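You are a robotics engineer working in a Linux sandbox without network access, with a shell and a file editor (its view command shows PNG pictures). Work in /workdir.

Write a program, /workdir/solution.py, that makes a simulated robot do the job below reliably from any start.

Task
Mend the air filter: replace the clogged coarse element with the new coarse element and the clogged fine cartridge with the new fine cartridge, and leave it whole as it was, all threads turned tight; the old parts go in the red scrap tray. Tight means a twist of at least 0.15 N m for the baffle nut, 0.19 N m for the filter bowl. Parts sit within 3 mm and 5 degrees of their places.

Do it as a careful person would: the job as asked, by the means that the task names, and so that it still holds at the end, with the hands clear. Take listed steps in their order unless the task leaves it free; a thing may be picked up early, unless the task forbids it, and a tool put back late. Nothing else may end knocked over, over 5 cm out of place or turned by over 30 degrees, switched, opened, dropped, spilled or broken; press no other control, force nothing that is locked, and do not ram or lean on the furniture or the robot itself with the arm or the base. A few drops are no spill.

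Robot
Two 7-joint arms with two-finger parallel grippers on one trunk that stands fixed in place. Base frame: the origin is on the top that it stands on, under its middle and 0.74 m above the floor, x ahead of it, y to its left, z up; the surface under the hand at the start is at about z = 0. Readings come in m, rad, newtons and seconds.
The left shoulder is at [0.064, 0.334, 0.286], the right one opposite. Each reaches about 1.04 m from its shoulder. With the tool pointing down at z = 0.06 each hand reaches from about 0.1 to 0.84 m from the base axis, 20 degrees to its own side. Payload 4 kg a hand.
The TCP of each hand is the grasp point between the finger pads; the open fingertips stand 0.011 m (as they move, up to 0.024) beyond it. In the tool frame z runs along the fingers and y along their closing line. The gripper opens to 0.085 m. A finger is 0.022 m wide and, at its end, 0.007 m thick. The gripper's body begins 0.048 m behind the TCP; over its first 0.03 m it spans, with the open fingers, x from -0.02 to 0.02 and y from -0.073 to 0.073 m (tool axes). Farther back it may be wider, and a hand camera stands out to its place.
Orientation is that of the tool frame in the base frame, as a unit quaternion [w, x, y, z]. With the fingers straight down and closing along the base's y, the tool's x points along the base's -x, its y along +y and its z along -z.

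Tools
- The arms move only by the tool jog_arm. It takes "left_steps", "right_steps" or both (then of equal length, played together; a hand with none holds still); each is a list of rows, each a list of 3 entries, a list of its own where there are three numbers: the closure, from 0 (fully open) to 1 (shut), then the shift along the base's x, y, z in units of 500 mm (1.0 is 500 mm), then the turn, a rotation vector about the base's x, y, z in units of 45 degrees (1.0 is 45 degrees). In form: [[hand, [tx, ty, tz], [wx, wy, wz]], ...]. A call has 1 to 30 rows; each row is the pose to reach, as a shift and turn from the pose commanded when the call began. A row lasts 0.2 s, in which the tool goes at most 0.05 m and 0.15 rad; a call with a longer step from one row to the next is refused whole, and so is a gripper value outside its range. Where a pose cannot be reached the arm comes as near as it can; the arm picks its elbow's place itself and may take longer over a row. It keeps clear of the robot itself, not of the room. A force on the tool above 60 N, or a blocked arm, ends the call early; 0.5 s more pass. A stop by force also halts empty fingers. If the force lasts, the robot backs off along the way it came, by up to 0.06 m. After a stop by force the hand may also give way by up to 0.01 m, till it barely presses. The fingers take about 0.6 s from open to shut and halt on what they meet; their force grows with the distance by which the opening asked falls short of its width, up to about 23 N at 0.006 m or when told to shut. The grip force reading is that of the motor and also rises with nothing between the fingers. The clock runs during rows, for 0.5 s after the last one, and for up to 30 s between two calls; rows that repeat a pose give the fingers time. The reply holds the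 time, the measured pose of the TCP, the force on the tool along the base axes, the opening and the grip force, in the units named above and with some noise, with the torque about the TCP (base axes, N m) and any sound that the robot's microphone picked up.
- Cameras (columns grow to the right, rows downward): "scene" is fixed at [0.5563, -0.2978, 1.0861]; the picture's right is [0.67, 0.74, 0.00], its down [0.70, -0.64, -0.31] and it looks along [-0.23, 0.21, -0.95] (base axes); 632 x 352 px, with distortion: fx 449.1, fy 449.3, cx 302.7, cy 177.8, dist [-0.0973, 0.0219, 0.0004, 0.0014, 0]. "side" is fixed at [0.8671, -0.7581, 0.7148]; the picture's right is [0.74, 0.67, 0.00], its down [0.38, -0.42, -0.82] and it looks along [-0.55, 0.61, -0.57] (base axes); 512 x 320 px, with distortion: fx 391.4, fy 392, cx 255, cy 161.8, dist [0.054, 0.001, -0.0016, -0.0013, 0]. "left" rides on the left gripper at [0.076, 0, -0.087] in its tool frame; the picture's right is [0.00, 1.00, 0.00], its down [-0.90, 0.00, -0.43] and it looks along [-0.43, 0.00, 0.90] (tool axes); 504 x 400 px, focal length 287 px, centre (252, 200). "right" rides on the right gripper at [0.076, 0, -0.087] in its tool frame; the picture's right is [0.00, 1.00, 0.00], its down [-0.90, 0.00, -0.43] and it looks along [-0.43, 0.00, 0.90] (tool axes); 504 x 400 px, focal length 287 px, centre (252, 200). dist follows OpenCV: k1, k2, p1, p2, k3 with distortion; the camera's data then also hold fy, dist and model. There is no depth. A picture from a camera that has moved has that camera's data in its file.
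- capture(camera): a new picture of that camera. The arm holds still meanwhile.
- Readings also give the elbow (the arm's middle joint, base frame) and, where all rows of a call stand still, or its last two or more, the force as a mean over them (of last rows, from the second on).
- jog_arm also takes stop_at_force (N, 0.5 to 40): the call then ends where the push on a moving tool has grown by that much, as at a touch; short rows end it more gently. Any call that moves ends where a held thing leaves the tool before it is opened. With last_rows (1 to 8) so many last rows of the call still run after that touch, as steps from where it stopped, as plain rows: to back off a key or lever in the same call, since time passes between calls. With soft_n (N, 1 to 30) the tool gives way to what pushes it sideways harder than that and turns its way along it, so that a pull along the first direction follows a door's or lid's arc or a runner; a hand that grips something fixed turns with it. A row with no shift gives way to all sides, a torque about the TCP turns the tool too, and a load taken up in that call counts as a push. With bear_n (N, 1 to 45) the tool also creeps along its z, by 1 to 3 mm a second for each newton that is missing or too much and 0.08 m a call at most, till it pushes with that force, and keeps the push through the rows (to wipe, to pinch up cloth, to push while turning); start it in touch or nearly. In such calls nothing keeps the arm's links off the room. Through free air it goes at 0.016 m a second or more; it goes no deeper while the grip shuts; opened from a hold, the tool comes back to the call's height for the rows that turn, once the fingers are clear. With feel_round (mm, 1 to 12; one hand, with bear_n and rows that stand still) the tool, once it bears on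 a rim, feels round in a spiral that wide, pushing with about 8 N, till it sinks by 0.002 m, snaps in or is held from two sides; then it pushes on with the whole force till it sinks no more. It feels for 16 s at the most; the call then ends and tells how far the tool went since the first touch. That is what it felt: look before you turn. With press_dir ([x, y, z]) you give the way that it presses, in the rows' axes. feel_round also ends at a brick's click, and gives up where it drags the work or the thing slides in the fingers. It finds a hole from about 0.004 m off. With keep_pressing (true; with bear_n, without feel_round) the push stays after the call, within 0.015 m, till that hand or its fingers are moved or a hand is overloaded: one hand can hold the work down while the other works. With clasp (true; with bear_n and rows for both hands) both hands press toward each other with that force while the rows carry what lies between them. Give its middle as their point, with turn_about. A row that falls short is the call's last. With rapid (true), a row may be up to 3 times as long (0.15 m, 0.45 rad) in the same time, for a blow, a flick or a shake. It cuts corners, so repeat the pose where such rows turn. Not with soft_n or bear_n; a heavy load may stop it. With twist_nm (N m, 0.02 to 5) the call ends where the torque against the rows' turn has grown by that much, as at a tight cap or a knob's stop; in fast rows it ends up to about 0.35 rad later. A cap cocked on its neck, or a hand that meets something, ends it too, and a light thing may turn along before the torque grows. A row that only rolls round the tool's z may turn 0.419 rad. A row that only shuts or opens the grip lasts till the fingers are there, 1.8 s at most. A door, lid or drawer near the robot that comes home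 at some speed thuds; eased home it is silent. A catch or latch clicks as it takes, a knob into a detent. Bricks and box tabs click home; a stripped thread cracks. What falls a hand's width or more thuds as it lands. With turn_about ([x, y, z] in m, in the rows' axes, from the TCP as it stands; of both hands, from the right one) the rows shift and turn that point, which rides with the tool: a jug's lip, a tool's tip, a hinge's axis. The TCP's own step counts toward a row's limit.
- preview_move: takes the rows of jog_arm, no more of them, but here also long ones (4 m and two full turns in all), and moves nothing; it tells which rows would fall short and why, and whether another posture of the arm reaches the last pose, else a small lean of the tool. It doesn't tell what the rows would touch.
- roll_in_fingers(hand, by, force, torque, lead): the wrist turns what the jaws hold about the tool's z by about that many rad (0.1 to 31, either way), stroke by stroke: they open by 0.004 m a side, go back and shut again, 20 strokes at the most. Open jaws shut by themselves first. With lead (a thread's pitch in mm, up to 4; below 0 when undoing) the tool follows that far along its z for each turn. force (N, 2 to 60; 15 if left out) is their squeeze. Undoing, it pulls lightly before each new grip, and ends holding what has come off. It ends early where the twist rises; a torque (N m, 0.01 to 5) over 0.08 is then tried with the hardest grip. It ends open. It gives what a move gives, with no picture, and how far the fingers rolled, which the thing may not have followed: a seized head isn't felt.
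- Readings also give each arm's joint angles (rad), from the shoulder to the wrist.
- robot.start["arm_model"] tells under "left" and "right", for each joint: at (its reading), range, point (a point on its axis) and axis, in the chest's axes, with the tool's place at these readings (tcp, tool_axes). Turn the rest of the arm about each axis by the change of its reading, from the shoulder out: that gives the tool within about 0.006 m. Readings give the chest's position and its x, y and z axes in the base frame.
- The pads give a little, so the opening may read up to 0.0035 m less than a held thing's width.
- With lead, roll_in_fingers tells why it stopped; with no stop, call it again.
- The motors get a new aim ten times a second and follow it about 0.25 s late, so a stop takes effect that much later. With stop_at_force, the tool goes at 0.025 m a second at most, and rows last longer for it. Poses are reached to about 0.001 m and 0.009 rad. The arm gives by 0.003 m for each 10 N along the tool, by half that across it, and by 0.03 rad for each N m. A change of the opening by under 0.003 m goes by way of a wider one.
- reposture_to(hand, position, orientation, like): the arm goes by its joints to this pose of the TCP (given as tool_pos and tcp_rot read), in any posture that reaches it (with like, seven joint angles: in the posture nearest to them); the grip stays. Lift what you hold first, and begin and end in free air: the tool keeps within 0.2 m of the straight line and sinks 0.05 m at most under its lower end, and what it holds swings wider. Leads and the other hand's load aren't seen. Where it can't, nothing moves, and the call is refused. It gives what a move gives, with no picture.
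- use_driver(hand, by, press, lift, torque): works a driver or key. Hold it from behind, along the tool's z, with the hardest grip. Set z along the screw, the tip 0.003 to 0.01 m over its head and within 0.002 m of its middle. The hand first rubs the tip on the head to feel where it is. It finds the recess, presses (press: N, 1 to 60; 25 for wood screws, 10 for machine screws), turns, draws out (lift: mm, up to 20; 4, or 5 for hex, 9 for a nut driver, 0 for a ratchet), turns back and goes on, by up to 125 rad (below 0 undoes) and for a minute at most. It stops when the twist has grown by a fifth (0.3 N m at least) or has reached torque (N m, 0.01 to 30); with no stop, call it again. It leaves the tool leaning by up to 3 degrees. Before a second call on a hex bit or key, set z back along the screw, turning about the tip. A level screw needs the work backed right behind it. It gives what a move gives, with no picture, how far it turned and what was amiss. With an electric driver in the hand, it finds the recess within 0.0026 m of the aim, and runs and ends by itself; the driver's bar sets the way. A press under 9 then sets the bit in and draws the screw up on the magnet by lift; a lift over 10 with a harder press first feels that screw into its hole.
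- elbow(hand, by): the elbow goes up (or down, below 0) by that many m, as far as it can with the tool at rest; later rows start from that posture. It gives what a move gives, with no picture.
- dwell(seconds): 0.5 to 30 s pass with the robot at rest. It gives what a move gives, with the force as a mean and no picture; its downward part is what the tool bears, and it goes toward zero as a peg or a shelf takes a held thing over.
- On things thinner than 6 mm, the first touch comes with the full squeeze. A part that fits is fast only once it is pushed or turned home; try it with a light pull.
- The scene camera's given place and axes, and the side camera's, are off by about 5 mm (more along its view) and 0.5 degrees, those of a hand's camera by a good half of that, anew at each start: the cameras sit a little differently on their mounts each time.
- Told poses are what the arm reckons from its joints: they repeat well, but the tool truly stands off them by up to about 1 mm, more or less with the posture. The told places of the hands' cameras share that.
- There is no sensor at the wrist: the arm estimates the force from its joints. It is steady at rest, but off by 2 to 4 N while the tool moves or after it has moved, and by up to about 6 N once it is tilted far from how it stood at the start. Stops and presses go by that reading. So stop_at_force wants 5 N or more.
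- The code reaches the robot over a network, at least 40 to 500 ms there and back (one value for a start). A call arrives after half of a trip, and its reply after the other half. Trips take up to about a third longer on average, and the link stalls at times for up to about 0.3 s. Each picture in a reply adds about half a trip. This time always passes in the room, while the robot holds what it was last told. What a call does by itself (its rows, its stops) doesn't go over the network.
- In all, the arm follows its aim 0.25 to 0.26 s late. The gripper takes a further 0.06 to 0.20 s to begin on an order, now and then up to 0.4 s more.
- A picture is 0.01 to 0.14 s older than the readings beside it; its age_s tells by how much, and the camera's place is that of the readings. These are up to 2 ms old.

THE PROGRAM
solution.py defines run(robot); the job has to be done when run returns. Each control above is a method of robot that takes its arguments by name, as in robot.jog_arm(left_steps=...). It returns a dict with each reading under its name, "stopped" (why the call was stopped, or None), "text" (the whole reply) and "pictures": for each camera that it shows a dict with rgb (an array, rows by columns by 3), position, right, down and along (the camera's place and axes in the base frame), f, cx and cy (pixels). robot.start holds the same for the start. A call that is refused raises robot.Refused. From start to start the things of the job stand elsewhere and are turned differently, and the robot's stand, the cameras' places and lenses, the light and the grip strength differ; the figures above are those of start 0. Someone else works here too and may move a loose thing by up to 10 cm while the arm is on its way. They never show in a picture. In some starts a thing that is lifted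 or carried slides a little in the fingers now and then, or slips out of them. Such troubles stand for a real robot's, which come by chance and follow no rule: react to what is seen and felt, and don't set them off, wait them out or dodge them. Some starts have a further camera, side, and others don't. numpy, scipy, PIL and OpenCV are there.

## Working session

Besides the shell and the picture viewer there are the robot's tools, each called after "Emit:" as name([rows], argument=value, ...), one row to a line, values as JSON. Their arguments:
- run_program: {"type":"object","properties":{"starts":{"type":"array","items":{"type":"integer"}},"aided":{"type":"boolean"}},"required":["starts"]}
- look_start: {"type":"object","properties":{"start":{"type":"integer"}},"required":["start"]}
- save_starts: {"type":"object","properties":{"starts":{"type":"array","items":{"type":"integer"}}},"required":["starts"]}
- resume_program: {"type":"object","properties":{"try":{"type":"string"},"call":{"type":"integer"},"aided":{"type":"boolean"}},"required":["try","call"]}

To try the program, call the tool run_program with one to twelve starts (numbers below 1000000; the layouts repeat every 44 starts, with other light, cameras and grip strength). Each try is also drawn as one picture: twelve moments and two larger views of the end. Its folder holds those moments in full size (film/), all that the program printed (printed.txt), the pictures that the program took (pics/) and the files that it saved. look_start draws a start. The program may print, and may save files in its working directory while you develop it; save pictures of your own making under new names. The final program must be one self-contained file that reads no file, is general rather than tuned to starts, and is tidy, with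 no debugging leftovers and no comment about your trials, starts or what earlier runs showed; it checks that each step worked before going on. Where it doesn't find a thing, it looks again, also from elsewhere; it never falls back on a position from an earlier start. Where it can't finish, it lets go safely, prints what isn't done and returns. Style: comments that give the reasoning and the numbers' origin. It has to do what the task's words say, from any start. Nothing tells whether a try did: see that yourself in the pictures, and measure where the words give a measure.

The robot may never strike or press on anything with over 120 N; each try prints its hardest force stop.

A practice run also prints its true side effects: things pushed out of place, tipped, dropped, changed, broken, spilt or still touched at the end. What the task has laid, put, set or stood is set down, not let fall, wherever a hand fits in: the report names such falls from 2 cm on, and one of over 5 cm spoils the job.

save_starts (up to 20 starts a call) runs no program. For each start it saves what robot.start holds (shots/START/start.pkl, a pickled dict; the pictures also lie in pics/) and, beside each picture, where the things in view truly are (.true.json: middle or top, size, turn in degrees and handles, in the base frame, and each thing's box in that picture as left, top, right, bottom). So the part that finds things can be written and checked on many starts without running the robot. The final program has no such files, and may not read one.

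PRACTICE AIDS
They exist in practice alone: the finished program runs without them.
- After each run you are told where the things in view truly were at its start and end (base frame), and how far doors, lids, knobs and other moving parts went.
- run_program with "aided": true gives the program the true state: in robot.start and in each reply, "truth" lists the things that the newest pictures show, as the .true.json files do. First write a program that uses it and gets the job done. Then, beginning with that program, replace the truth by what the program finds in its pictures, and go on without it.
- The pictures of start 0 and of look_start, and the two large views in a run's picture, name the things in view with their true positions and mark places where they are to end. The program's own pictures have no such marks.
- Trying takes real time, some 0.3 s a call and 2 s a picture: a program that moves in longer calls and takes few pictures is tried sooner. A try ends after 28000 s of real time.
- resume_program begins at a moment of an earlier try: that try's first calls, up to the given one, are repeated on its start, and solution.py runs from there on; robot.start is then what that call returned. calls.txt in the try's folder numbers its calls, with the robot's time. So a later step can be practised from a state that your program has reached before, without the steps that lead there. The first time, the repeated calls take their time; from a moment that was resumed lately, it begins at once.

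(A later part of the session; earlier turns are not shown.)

Emit:
run_program(starts=[4076,4084,4085,4086,4087,4088,4090,4091,4092,4111,4120,4133])

```text
start 4076: the program ran to its end; ended at 883 s after 280 calls; force stops 0; side effects: none; picture: runs/072_start4076/film.png
truly, at the start (base frame, m): new coarse element middle [0.233, 0.299, 0.017], turned -46.0 degrees; new fine cartridge middle [0.354, 0.14, 0.028], turned 93.0 degrees; baffle nut middle [0.2, 0.082, 0.102], turned -90.0 degrees; filter bowl middle [0.2, 0.082, 0.109], turned -90.0 degrees; filter bowl middle [0.2, -0.022, 0.109], turned -90.0 degrees; clogged fine cartridge middle [0.2, -0.022, 0.09], turned -90.0 degrees; red scrap tray top [0.205, -0.23, 0.004], turned -90.0 degrees; filter leaflet middle [0.53, -0.012, 0.133], turned -93.0 degrees; parts bin middle [0.6, 0.49, 0.063], turned -87.0 degrees
truly, at the end (base frame, m): new coarse element middle [0.2, 0.082, 0.079], turned -23.0 degrees; new fine cartridge middle [0.199, -0.022, 0.09], turned 115.0 degrees; baffle nut middle [0.2, 0.082, 0.102], turned -125.0 degrees; filter bowl middle [0.2, 0.082, 0.109], turned 90.0 degrees; filter bowl middle [0.2, -0.022, 0.109], turned 90.0 degrees; clogged coarse element middle [0.203, -0.196, 0.021], turned -145.0 degrees; clogged fine cartridge middle [0.232, -0.213, 0.032], turned 166.0 degrees; red scrap tray top [0.205, -0.23, 0.004], turned -90.0 degrees; filter leaflet middle [0.53, -0.012, 0.133], turned -93.0 degrees; red scrap tray middle [0.205, -0.23, 0.018], turned -90.0 degrees
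Both inserts are replaced, all threads are tight, the old parts are scrapped.

start 4084: the program ran to its end; ended at 785 s after 279 calls; force stops 0; side effects: none; picture: runs/072_start4084/film.png
truly, at the start (base frame, m): new coarse element middle [0.174, -0.084, 0.017], turned 100.0 degrees; new fine cartridge middle [0.204, -0.149, 0.028], turned 160.0 degrees; baffle nut middle [0.318, -0.1, 0.102], turned 0.0 degrees; filter bowl middle [0.318, -0.1, 0.109], turned 0.0 degrees; filter bowl middle [0.422, -0.1, 0.109], turned 0.0 degrees; clogged coarse element middle [0.318, -0.1, 0.079], turned 0.0 degrees; clogged fine cartridge middle [0.422, -0.1, 0.09], turned 0.0 degrees; red scrap tray top [0.63, -0.095, 0.004], turned 0.0 degrees; filter leaflet middle [0.387, 0.177, 0.133], turned -21.0 degrees; red scrap tray middle [0.63, -0.095, 0.018], turned 0.0 degrees
truly, at the end (base frame, m): new coarse element middle [0.318, -0.1, 0.079], turned 18.0 degrees; new fine cartridge middle [0.421, -0.1, 0.09], turned 94.0 degrees; baffle nut middle [0.318, -0.1, 0.102], turned 55.0 degrees; filter bowl middle [0.318, -0.1, 0.109], turned 45.0 degrees; filter bowl middle [0.422, -0.1, 0.109], turned 137.0 degrees; clogged coarse element middle [0.614, -0.097, 0.021], turned -11.0 degrees; clogged fine cartridge middle [0.671, -0.099, 0.032], turned -90.0 degrees; red scrap tray top [0.63, -0.095, 0.004], turned 0.0 degrees; filter leaflet middle [0.387, 0.177, 0.133], turned -21.0 degrees; red scrap tray middle [0.63, -0.095, 0.018], turned 0.0 degrees
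Both inserts are replaced, all threads are tight, the old parts are scrapped.

start 4085: the program ran to its end; ended at 824 s after 281 calls; force stops 0; side effects: none; picture: runs/072_start4085/film.png
truly, at the start (base frame, m): new coarse element middle [0.152, 0.294, 0.017], turned -4.0 degrees; new fine cartridge middle [0.216, 0.272, 0.028], turned 14.0 degrees; baffle nut middle [0.2, 0.082, 0.102], turned -90.0 degrees; filter bowl middle [0.2, 0.082, 0.109], turned -90.0 degrees; filter bowl middle [0.2, -0.022, 0.109], turned -90.0 degrees; clogged coarse element middle [0.2, 0.082, 0.079], turned -90.0 degrees; clogged fine cartridge middle [0.2, -0.022, 0.09], turned -90.0 degrees; red scrap tray top [0.205, -0.23, 0.004], turned -90.0 degrees; filter leaflet middle [0.505, 0.04, 0.133], turned -98.0 degrees; red scrap tray middle [0.205, -0.23, 0.018], turned -90.0 degrees
truly, at the end (base frame, m): new coarse element middle [0.2, 0.082, 0.079], turned -14.0 degrees; new fine cartridge middle [0.2, -0.022, 0.09], turned 13.0 degrees; baffle nut middle [0.2, 0.082, 0.102], turned -121.0 degrees; filter bowl middle [0.2, 0.082, 0.109], turned -87.0 degrees; filter bowl middle [0.2, -0.022, 0.109], turned 27.0 degrees; clogged coarse element middle [0.221, -0.21, 0.021], turned 158.0 degrees; clogged fine cartridge middle [0.205, -0.179, 0.032], turned -102.0 degrees; red scrap tray top [0.205, -0.23, 0.004], turned -90.0 degrees; filter leaflet middle [0.505, 0.04, 0.133], turned -98.0 degrees; red scrap tray middle [0.205, -0.23, 0.018], turned -90.0 degrees
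Both inserts are replaced, all threads are tight, the old parts are scrapped.

start 4086: the program ran to its end; ended at 784 s after 266 calls; force stops 0; side effects: none; picture: runs/072_start4086/film.png
truly, at the start (base frame, m): new coarse element middle [0.313, -0.23, 0.017], turned 88.0 degrees; new fine cartridge middle [0.302, -0.004, 0.028], turned 89.0 degrees; baffle nut middle [0.318, -0.1, 0.102], turned 0.0 degrees; filter bowl middle [0.318, -0.1, 0.109], turned 0.0 degrees; filter bowl middle [0.422, -0.1, 0.109], turned 0.0 degrees; clogged coarse element middle [0.318, -0.1, 0.079], turned 0.0 degrees; clogged fine cartridge middle [0.422, -0.1, 0.09], turned 0.0 degrees; red scrap tray top [0.63, -0.095, 0.004], turned 0.0 degrees; filter leaflet middle [0.412, 0.196, 0.133], turned -15.0 degrees
truly, at the end (base frame, m): new coarse element middle [0.317, -0.1, 0.079], turned 133.0 degrees; new fine cartridge middle [0.422, -0.099, 0.09], turned 44.0 degrees; baffle nut middle [0.318, -0.1, 0.102], turned 76.0 degrees; filter bowl middle [0.318, -0.1, 0.109], turned -23.0 degrees; filter bowl middle [0.422, -0.1, 0.109], turned 162.0 degrees; clogged coarse element middle [0.612, -0.093, 0.021], turned -11.0 degrees; clogged fine cartridge middle [0.673, -0.095, 0.032], turned -67.0 degrees; red scrap tray top [0.63, -0.095, 0.004], turned 0.0 degrees; filter leaflet middle [0.412, 0.196, 0.133], turned -15.0 degrees; red scrap tray middle [0.63, -0.095, 0.018], turned 0.0 degrees
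Both inserts are replaced, all threads are tight, the old parts are scrapped.

start 4087: the program ran to its end; ended at 818 s after 278 calls; force stops 0; side effects: none; picture: runs/072_start4087/film.png
truly, at the start (base frame, m): new coarse element middle [0.35, 0.18, 0.017], turned -154.0 degrees; new fine cartridge middle [0.043, 0.245, 0.028], turned 68.0 degrees; baffle nut middle [0.2, 0.082, 0.102], turned -90.0 degrees; filter bowl middle [0.2, 0.082, 0.109], turned -90.0 degrees; filter bowl middle [0.2, -0.022, 0.109], turned -90.0 degrees; clogged coarse element middle [0.2, 0.082, 0.079], turned -90.0 degrees; clogged fine cartridge middle [0.2, -0.022, 0.09], turned -90.0 degrees; red scrap tray top [0.205, -0.23, 0.004], turned -90.0 degrees; filter leaflet middle [0.537, -0.04, 0.133], turned -104.0 degrees
truly, at the end (base frame, m): new coarse element middle [0.2, 0.082, 0.079], turned -154.0 degrees; new fine cartridge middle [0.2, -0.021, 0.09], turned -167.0 degrees; baffle nut middle [0.2, 0.082, 0.102], turned -128.0 degrees; filter bowl middle [0.2, 0.082, 0.109], turned 47.0 degrees; filter bowl middle [0.2, -0.022, 0.109], turned 1.0 degrees; clogged coarse element middle [0.216, -0.21, 0.021], turned 156.0 degrees; clogged fine cartridge middle [0.206, -0.184, 0.032], turned -102.0 degrees; red scrap tray top [0.205, -0.23, 0.004], turned -90.0 degrees; parts bin middle [0.6, 0.49, 0.063], turned -87.0 degrees; filter leaflet middle [0.537, -0.04, 0.133], turned -104.0 degrees; red scrap tray middle [0.205, -0.23, 0.018], turned -90.0 degrees
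Both inserts are replaced, all threads are tight, the old parts are scrapped.

start 4088: the program ran to its end; ended at 772 s after 257 calls; force stops 0; side effects: none; picture: runs/072_start4088/film.png
truly, at the start (base frame, m): new coarse element middle [0.2, 0.283, 0.017], turned -175.0 degrees; new fine cartridge middle [0.27, 0.276, 0.028], turned 64.0 degrees; baffle nut middle [0.2, 0.082, 0.102], turned -90.0 degrees; filter bowl middle [0.2, 0.082, 0.109], turned -90.0 degrees; filter bowl middle [0.2, -0.022, 0.109], turned -90.0 degrees; clogged coarse element middle [0.2, 0.082, 0.079], turned -90.0 degrees; clogged fine cartridge middle [0.2, -0.022, 0.09], turned -90.0 degrees; red scrap tray top [0.205, -0.23, 0.004], turned -90.0 degrees; filter leaflet middle [0.474, 0.154, 0.133], turned -77.0 degrees; parts bin middle [0.6, 0.49, 0.063], turned -87.0 degrees
truly, at the end (base frame, m): new coarse element middle [0.201, 0.082, 0.079], turned -104.0 degrees; new fine cartridge middle [0.2, -0.023, 0.09], turned 52.0 degrees; baffle nut middle [0.2, 0.082, 0.102], turned -102.0 degrees; filter bowl middle [0.2, 0.082, 0.109], turned -90.0 degrees; filter bowl middle [0.2, -0.022, 0.109], turned 11.0 degrees; clogged coarse element middle [0.202, -0.199, 0.021], turned -147.0 degrees; clogged fine cartridge middle [0.231, -0.23, 0.032], turned 169.0 degrees; red scrap tray top [0.205, -0.23, 0.004], turned -90.0 degrees; filter leaflet middle [0.474, 0.154, 0.133], turned -77.0 degrees; red scrap tray middle [0.205, -0.23, 0.018], turned -90.0 degrees
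Both inserts are replaced, all threads are tight, the old parts are scrapped.

start 4090: the program ran to its end; ended at 804 s after 253 calls; force stops 0; side effects: none; picture: runs/072_start4090/film.png
truly, at the start (base frame, m): new coarse element middle [0.244, 0.192, 0.017], turned 52.0 degrees; new fine cartridge middle [0.294, 0.028, 0.028], turned -55.0 degrees; baffle nut middle [0.2, 0.082, 0.102], turned -90.0 degrees; filter bowl middle [0.2, 0.082, 0.109], turned -90.0 degrees; filter bowl middle [0.2, -0.022, 0.109], turned -90.0 degrees; clogged coarse element middle [0.2, 0.082, 0.079], turned -90.0 degrees; clogged fine cartridge middle [0.2, -0.022, 0.09], turned -90.0 degrees; red scrap tray top [0.205, -0.23, 0.004], turned -90.0 degrees; filter leaflet middle [0.492, 0.043, 0.133], turned -92.0 degrees; red scrap tray middle [0.205, -0.23, 0.018], turned -90.0 degrees; parts bin middle [0.6, 0.49, 0.063], turned -87.0 degrees
truly, at the end (base frame, m): new coarse element middle [0.2, 0.081, 0.079], turned 42.0 degrees; new fine cartridge middle [0.2, -0.022, 0.09], turned -43.0 degrees; baffle nut middle [0.2, 0.082, 0.102], turned -87.0 degrees; filter bowl middle [0.2, 0.082, 0.109], turned -87.0 degrees; filter bowl middle [0.2, -0.022, 0.109], turned 11.0 degrees; clogged coarse element middle [0.219, -0.214, 0.021], turned 147.0 degrees; clogged fine cartridge middle [0.209, -0.181, 0.032], turned -101.0 degrees; red scrap tray top [0.205, -0.23, 0.004], turned -90.0 degrees; filter leaflet middle [0.492, 0.043, 0.133], turned -92.0 degrees; red scrap tray middle [0.205, -0.23, 0.018], turned -90.0 degrees
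Both inserts are replaced, all threads are tight, the old parts are scrapped.

start 4091: the program ran to its end; ended at 807 s after 275 calls; force stops 0; side effects: none; picture: runs/072_start4091/film.png
truly, at the start (base frame, m): new coarse element middle [0.056, -0.123, 0.017], turned 173.0 degrees; new fine cartridge middle [0.287, 0.229, 0.028], turned -144.0 degrees; baffle nut middle [0.2, -0.018, 0.102], turned -90.0 degrees; filter bowl middle [0.2, -0.018, 0.109], turned -90.0 degrees; filter bowl middle [0.2, -0.122, 0.109], turned -90.0 degrees; clogged coarse element middle [0.2, -0.018, 0.079], turned -90.0 degrees; clogged fine cartridge middle [0.2, -0.122, 0.09], turned -90.0 degrees; red scrap tray top [0.205, -0.33, 0.004], turned -90.0 degrees; filter leaflet middle [0.492, -0.11, 0.133], turned -83.0 degrees; red scrap tray middle [0.205, -0.33, 0.018], turned -90.0 degrees
truly, at the end (base frame, m): new coarse element middle [0.2, -0.018, 0.079], turned -142.0 degrees; new fine cartridge middle [0.2, -0.123, 0.09], turned 137.0 degrees; baffle nut middle [0.2, -0.018, 0.102], turned 0.0 degrees; filter bowl middle [0.2, -0.018, 0.109], turned -79.0 degrees; filter bowl middle [0.2, -0.122, 0.109], turned 103.0 degrees; clogged coarse element middle [0.206, -0.31, 0.021], turned -101.0 degrees; clogged fine cartridge middle [0.207, -0.366, 0.032], turned -146.0 degrees; red scrap tray top [0.205, -0.33, 0.004], turned -90.0 degrees; filter leaflet middle [0.492, -0.11, 0.133], turned -83.0 degrees; red scrap tray middle [0.205, -0.33, 0.018], turned -90.0 degrees
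Both inserts are replaced, all threads are tight, the old parts are scrapped.

start 4092: the program ran to its end; ended at 763 s after 262 calls; force stops 0; side effects: none; picture: runs/072_start4092/film.png
truly, at the start (base frame, m): new coarse element middle [0.127, 0.036, 0.017], turned 44.0 degrees; new fine cartridge middle [0.232, -0.195, 0.028], turned -66.0 degrees; baffle nut middle [0.318, -0.1, 0.102], turned 0.0 degrees; filter bowl middle [0.318, -0.1, 0.109], turned 0.0 degrees; filter bowl middle [0.422, -0.1, 0.109], turned 0.0 degrees; clogged coarse element middle [0.318, -0.1, 0.079], turned 0.0 degrees; clogged fine cartridge middle [0.422, -0.1, 0.09], turned 0.0 degrees; red scrap tray top [0.63, -0.095, 0.004], turned 0.0 degrees; filter leaflet middle [0.405, 0.147, 0.133], turned -6.0 degrees
truly, at the end (base frame, m): new coarse element middle [0.318, -0.1, 0.079], turned 0.0 degrees; new fine cartridge middle [0.423, -0.1, 0.09], turned -122.0 degrees; baffle nut middle [0.318, -0.1, 0.102], turned 175.0 degrees; filter bowl middle [0.318, -0.1, 0.109], turned -33.0 degrees; filter bowl middle [0.422, -0.1, 0.109], turned 69.0 degrees; clogged coarse element middle [0.611, -0.095, 0.021], turned -11.0 degrees; clogged fine cartridge middle [0.67, -0.094, 0.032], turned -90.0 degrees; red scrap tray top [0.63, -0.095, 0.004], turned 0.0 degrees; filter leaflet middle [0.405, 0.147, 0.133], turned -6.0 degrees; red scrap tray middle [0.63, -0.095, 0.018], turned 0.0 degrees
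Both inserts are replaced, all threads are tight, the old parts are scrapped.

start 4111: the program ran to its end; ended at 1073 s after 413 calls; force stops 0; side effects: none; picture: runs/072_start4111/film.png
truly, at the start (base frame, m): new coarse element middle [0.102, -0.23, 0.017], turned 138.0 degrees; new fine cartridge middle [0.158, 0.182, 0.028], turned 166.0 degrees; baffle nut middle [0.2, -0.118, 0.102], turned -90.0 degrees; filter bowl middle [0.2, -0.118, 0.109], turned -90.0 degrees; filter bowl middle [0.2, -0.222, 0.109], turned -90.0 degrees; clogged coarse element middle [0.2, -0.118, 0.079], turned -90.0 degrees; clogged fine cartridge middle [0.2, -0.222, 0.09], turned -90.0 degrees; red scrap tray top [0.205, -0.43, 0.004], turned -90.0 degrees; filter leaflet middle [0.476, -0.159, 0.133], turned -103.0 degrees; red scrap tray middle [0.205, -0.43, 0.018], turned -90.0 degrees
truly, at the end (base frame, m): new coarse element middle [0.199, -0.118, 0.079], turned -132.0 degrees; new fine cartridge middle [0.2, -0.222, 0.09], turned -149.0 degrees; baffle nut middle [0.2, -0.118, 0.102], turned -116.0 degrees; filter bowl middle [0.2, -0.118, 0.109], turned 8.0 degrees; filter bowl middle [0.2, -0.222, 0.109], turned 77.0 degrees; clogged coarse element middle [0.206, -0.402, 0.021], turned -146.0 degrees; clogged fine cartridge middle [0.205, -0.459, 0.032], turned 179.0 degrees; red scrap tray top [0.205, -0.431, 0.004], turned -90.0 degrees; filter leaflet middle [0.476, -0.159, 0.133], turned -103.0 degrees; red scrap tray middle [0.205, -0.431, 0.018], turned -90.0 degrees
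Setback: the fingers shut to 0.000 m, not on the new cartridge
Setback: the new cartridge slipped out of the fingers
Setback: the fingers shut to 0.009 m, not on the new cartridge
Both inserts are replaced, all threads are tight, the old parts are scrapped.

start 4120: the program ran to its end; ended at 835 s after 290 calls; force stops 0; side effects: none; picture: runs/072_start4120/film.png
truly, at the start (base frame, m): new coarse element middle [0.233, 0.299, 0.017], turned -46.0 degrees; new fine cartridge middle [0.354, 0.14, 0.028], turned 93.0 degrees; baffle nut middle [0.2, 0.082, 0.102], turned -90.0 degrees; filter bowl middle [0.2, 0.082, 0.109], turned -90.0 degrees; filter bowl middle [0.2, -0.022, 0.109], turned -90.0 degrees; clogged coarse element middle [0.2, 0.082, 0.079], turned -90.0 degrees; clogged fine cartridge middle [0.2, -0.022, 0.09], turned -90.0 degrees; red scrap tray top [0.205, -0.23, 0.004], turned -90.0 degrees; filter leaflet middle [0.53, -0.012, 0.133], turned -93.0 degrees; parts bin middle [0.6, 0.49, 0.063], turned -87.0 degrees
truly, at the end (base frame, m): new coarse element middle [0.2, 0.082, 0.079], turned -46.0 degrees; new fine cartridge middle [0.201, -0.022, 0.09], turned 116.0 degrees; baffle nut middle [0.2, 0.082, 0.102], turned -129.0 degrees; filter bowl middle [0.2, 0.082, 0.109], turned -88.0 degrees; filter bowl middle [0.2, -0.022, 0.109], turned 17.0 degrees; clogged coarse element middle [0.219, -0.208, 0.021], turned 146.0 degrees; clogged fine cartridge middle [0.204, -0.179, 0.032], turned -101.0 degrees; red scrap tray top [0.205, -0.23, 0.004], turned -90.0 degrees; filter leaflet middle [0.53, -0.012, 0.133], turned -93.0 degrees; red scrap tray middle [0.205, -0.23, 0.018], turned -90.0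 degrees
Both inserts are replaced, all threads are tight, the old parts are scrapped.

start 4133: the program ran to its end; ended at 802 s after 250 calls; force stops 0; side effects: none; picture: runs/072_start4133/film.png
truly, at the start (base frame, m): new coarse element middle [0.025, -0.125, 0.017], turned -61.0 degrees; new fine cartridge middle [0.288, 0.183, 0.028], turned -124.0 degrees; baffle nut middle [0.2, -0.118, 0.102], turned -90.0 degrees; filter bowl middle [0.2, -0.118, 0.109], turned -90.0 degrees; filter bowl middle [0.2, -0.222, 0.109], turned -90.0 degrees; clogged fine cartridge middle [0.2, -0.222, 0.09], turned -90.0 degrees; red scrap tray top [0.205, -0.43, 0.004], turned -90.0 degrees; filter leaflet middle [0.537, -0.079, 0.133], turned -82.0 degrees; red scrap tray middle [0.205, -0.43, 0.018], turned -90.0 degrees
truly, at the end (base frame, m): new coarse element middle [0.2, -0.119, 0.079], turned -81.0 degrees; new fine cartridge middle [0.2, -0.222, 0.09], turned -136.0 degrees; baffle nut middle [0.2, -0.118, 0.102], turned -69.0 degrees; filter bowl middle [0.2, -0.118, 0.109], turned -17.0 degrees; filter bowl middle [0.2, -0.222, 0.109], turned 14.0 degrees; clogged coarse element middle [0.205, -0.375, 0.021], turned -146.0 degrees; clogged fine cartridge middle [0.207, -0.421, 0.032], turned -157.0 degrees; red scrap tray top [0.205, -0.431, 0.004], turned -90.0 degrees; filter leaflet middle [0.537, -0.079, 0.133], turned -82.0 degrees; red scrap tray middle [0.205, -0.431, 0.018], turned -90.0 degrees
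Both inserts are replaced, all threads are tight, the old parts are scrapped.
```

```bash
cd /workdir; cut -c1-110 /tmp/f3.txt
```

```text
(no output)
```

View /workdir/runs/072_start4111/film.png

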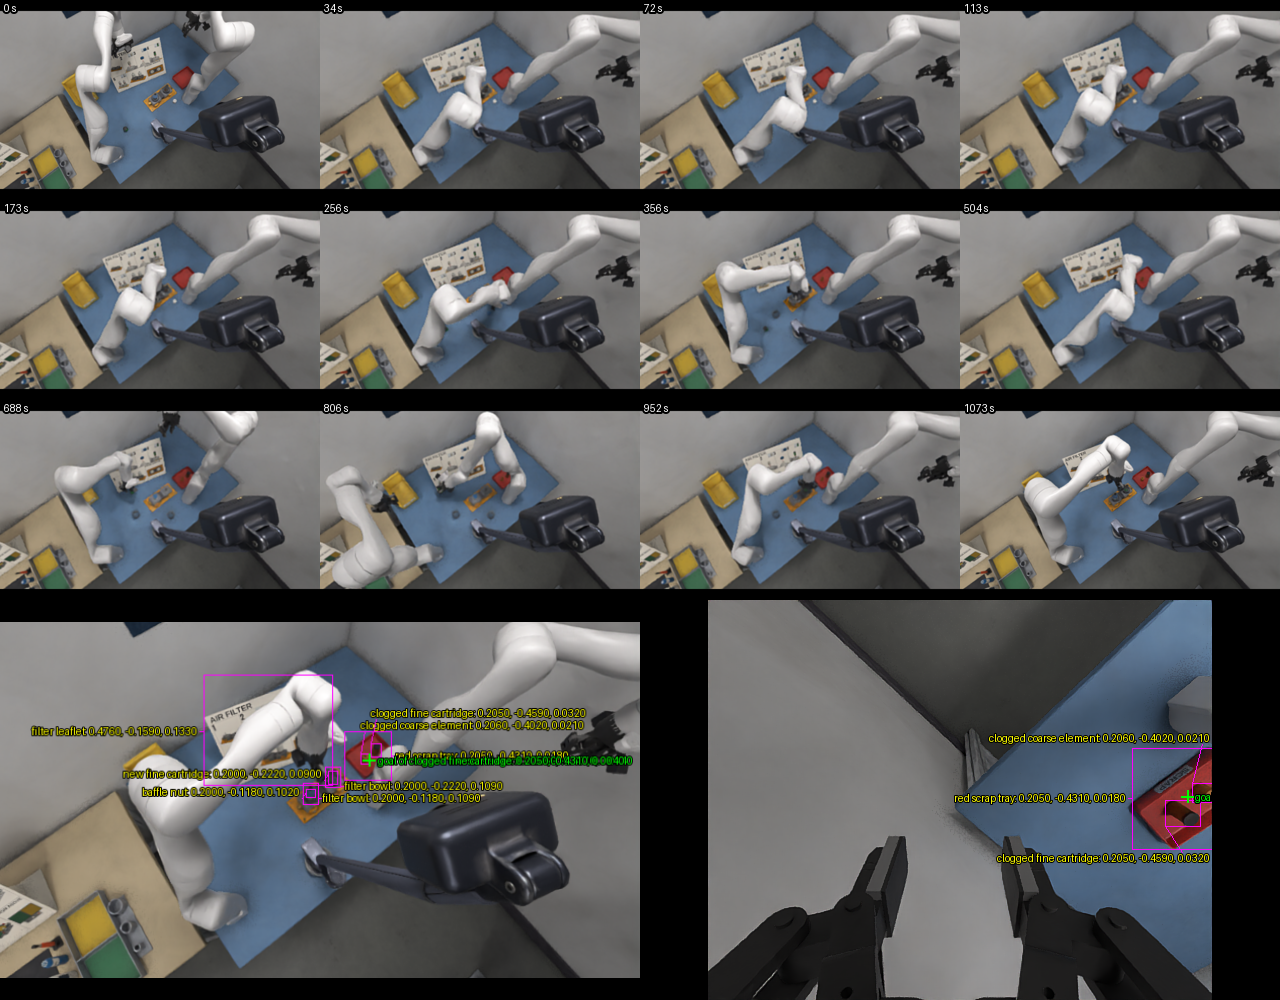

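```bash
cd /workdir && pkill -f t_fm; cmp solution.py runs/072_start4133/solution.py && echo "same as tested"; grep -nE "DEV|truth|pickle|json|imwrite|imread|[^._a-z]open\(" solution.py | grep -v "def open"
```

```text
same as tested
```

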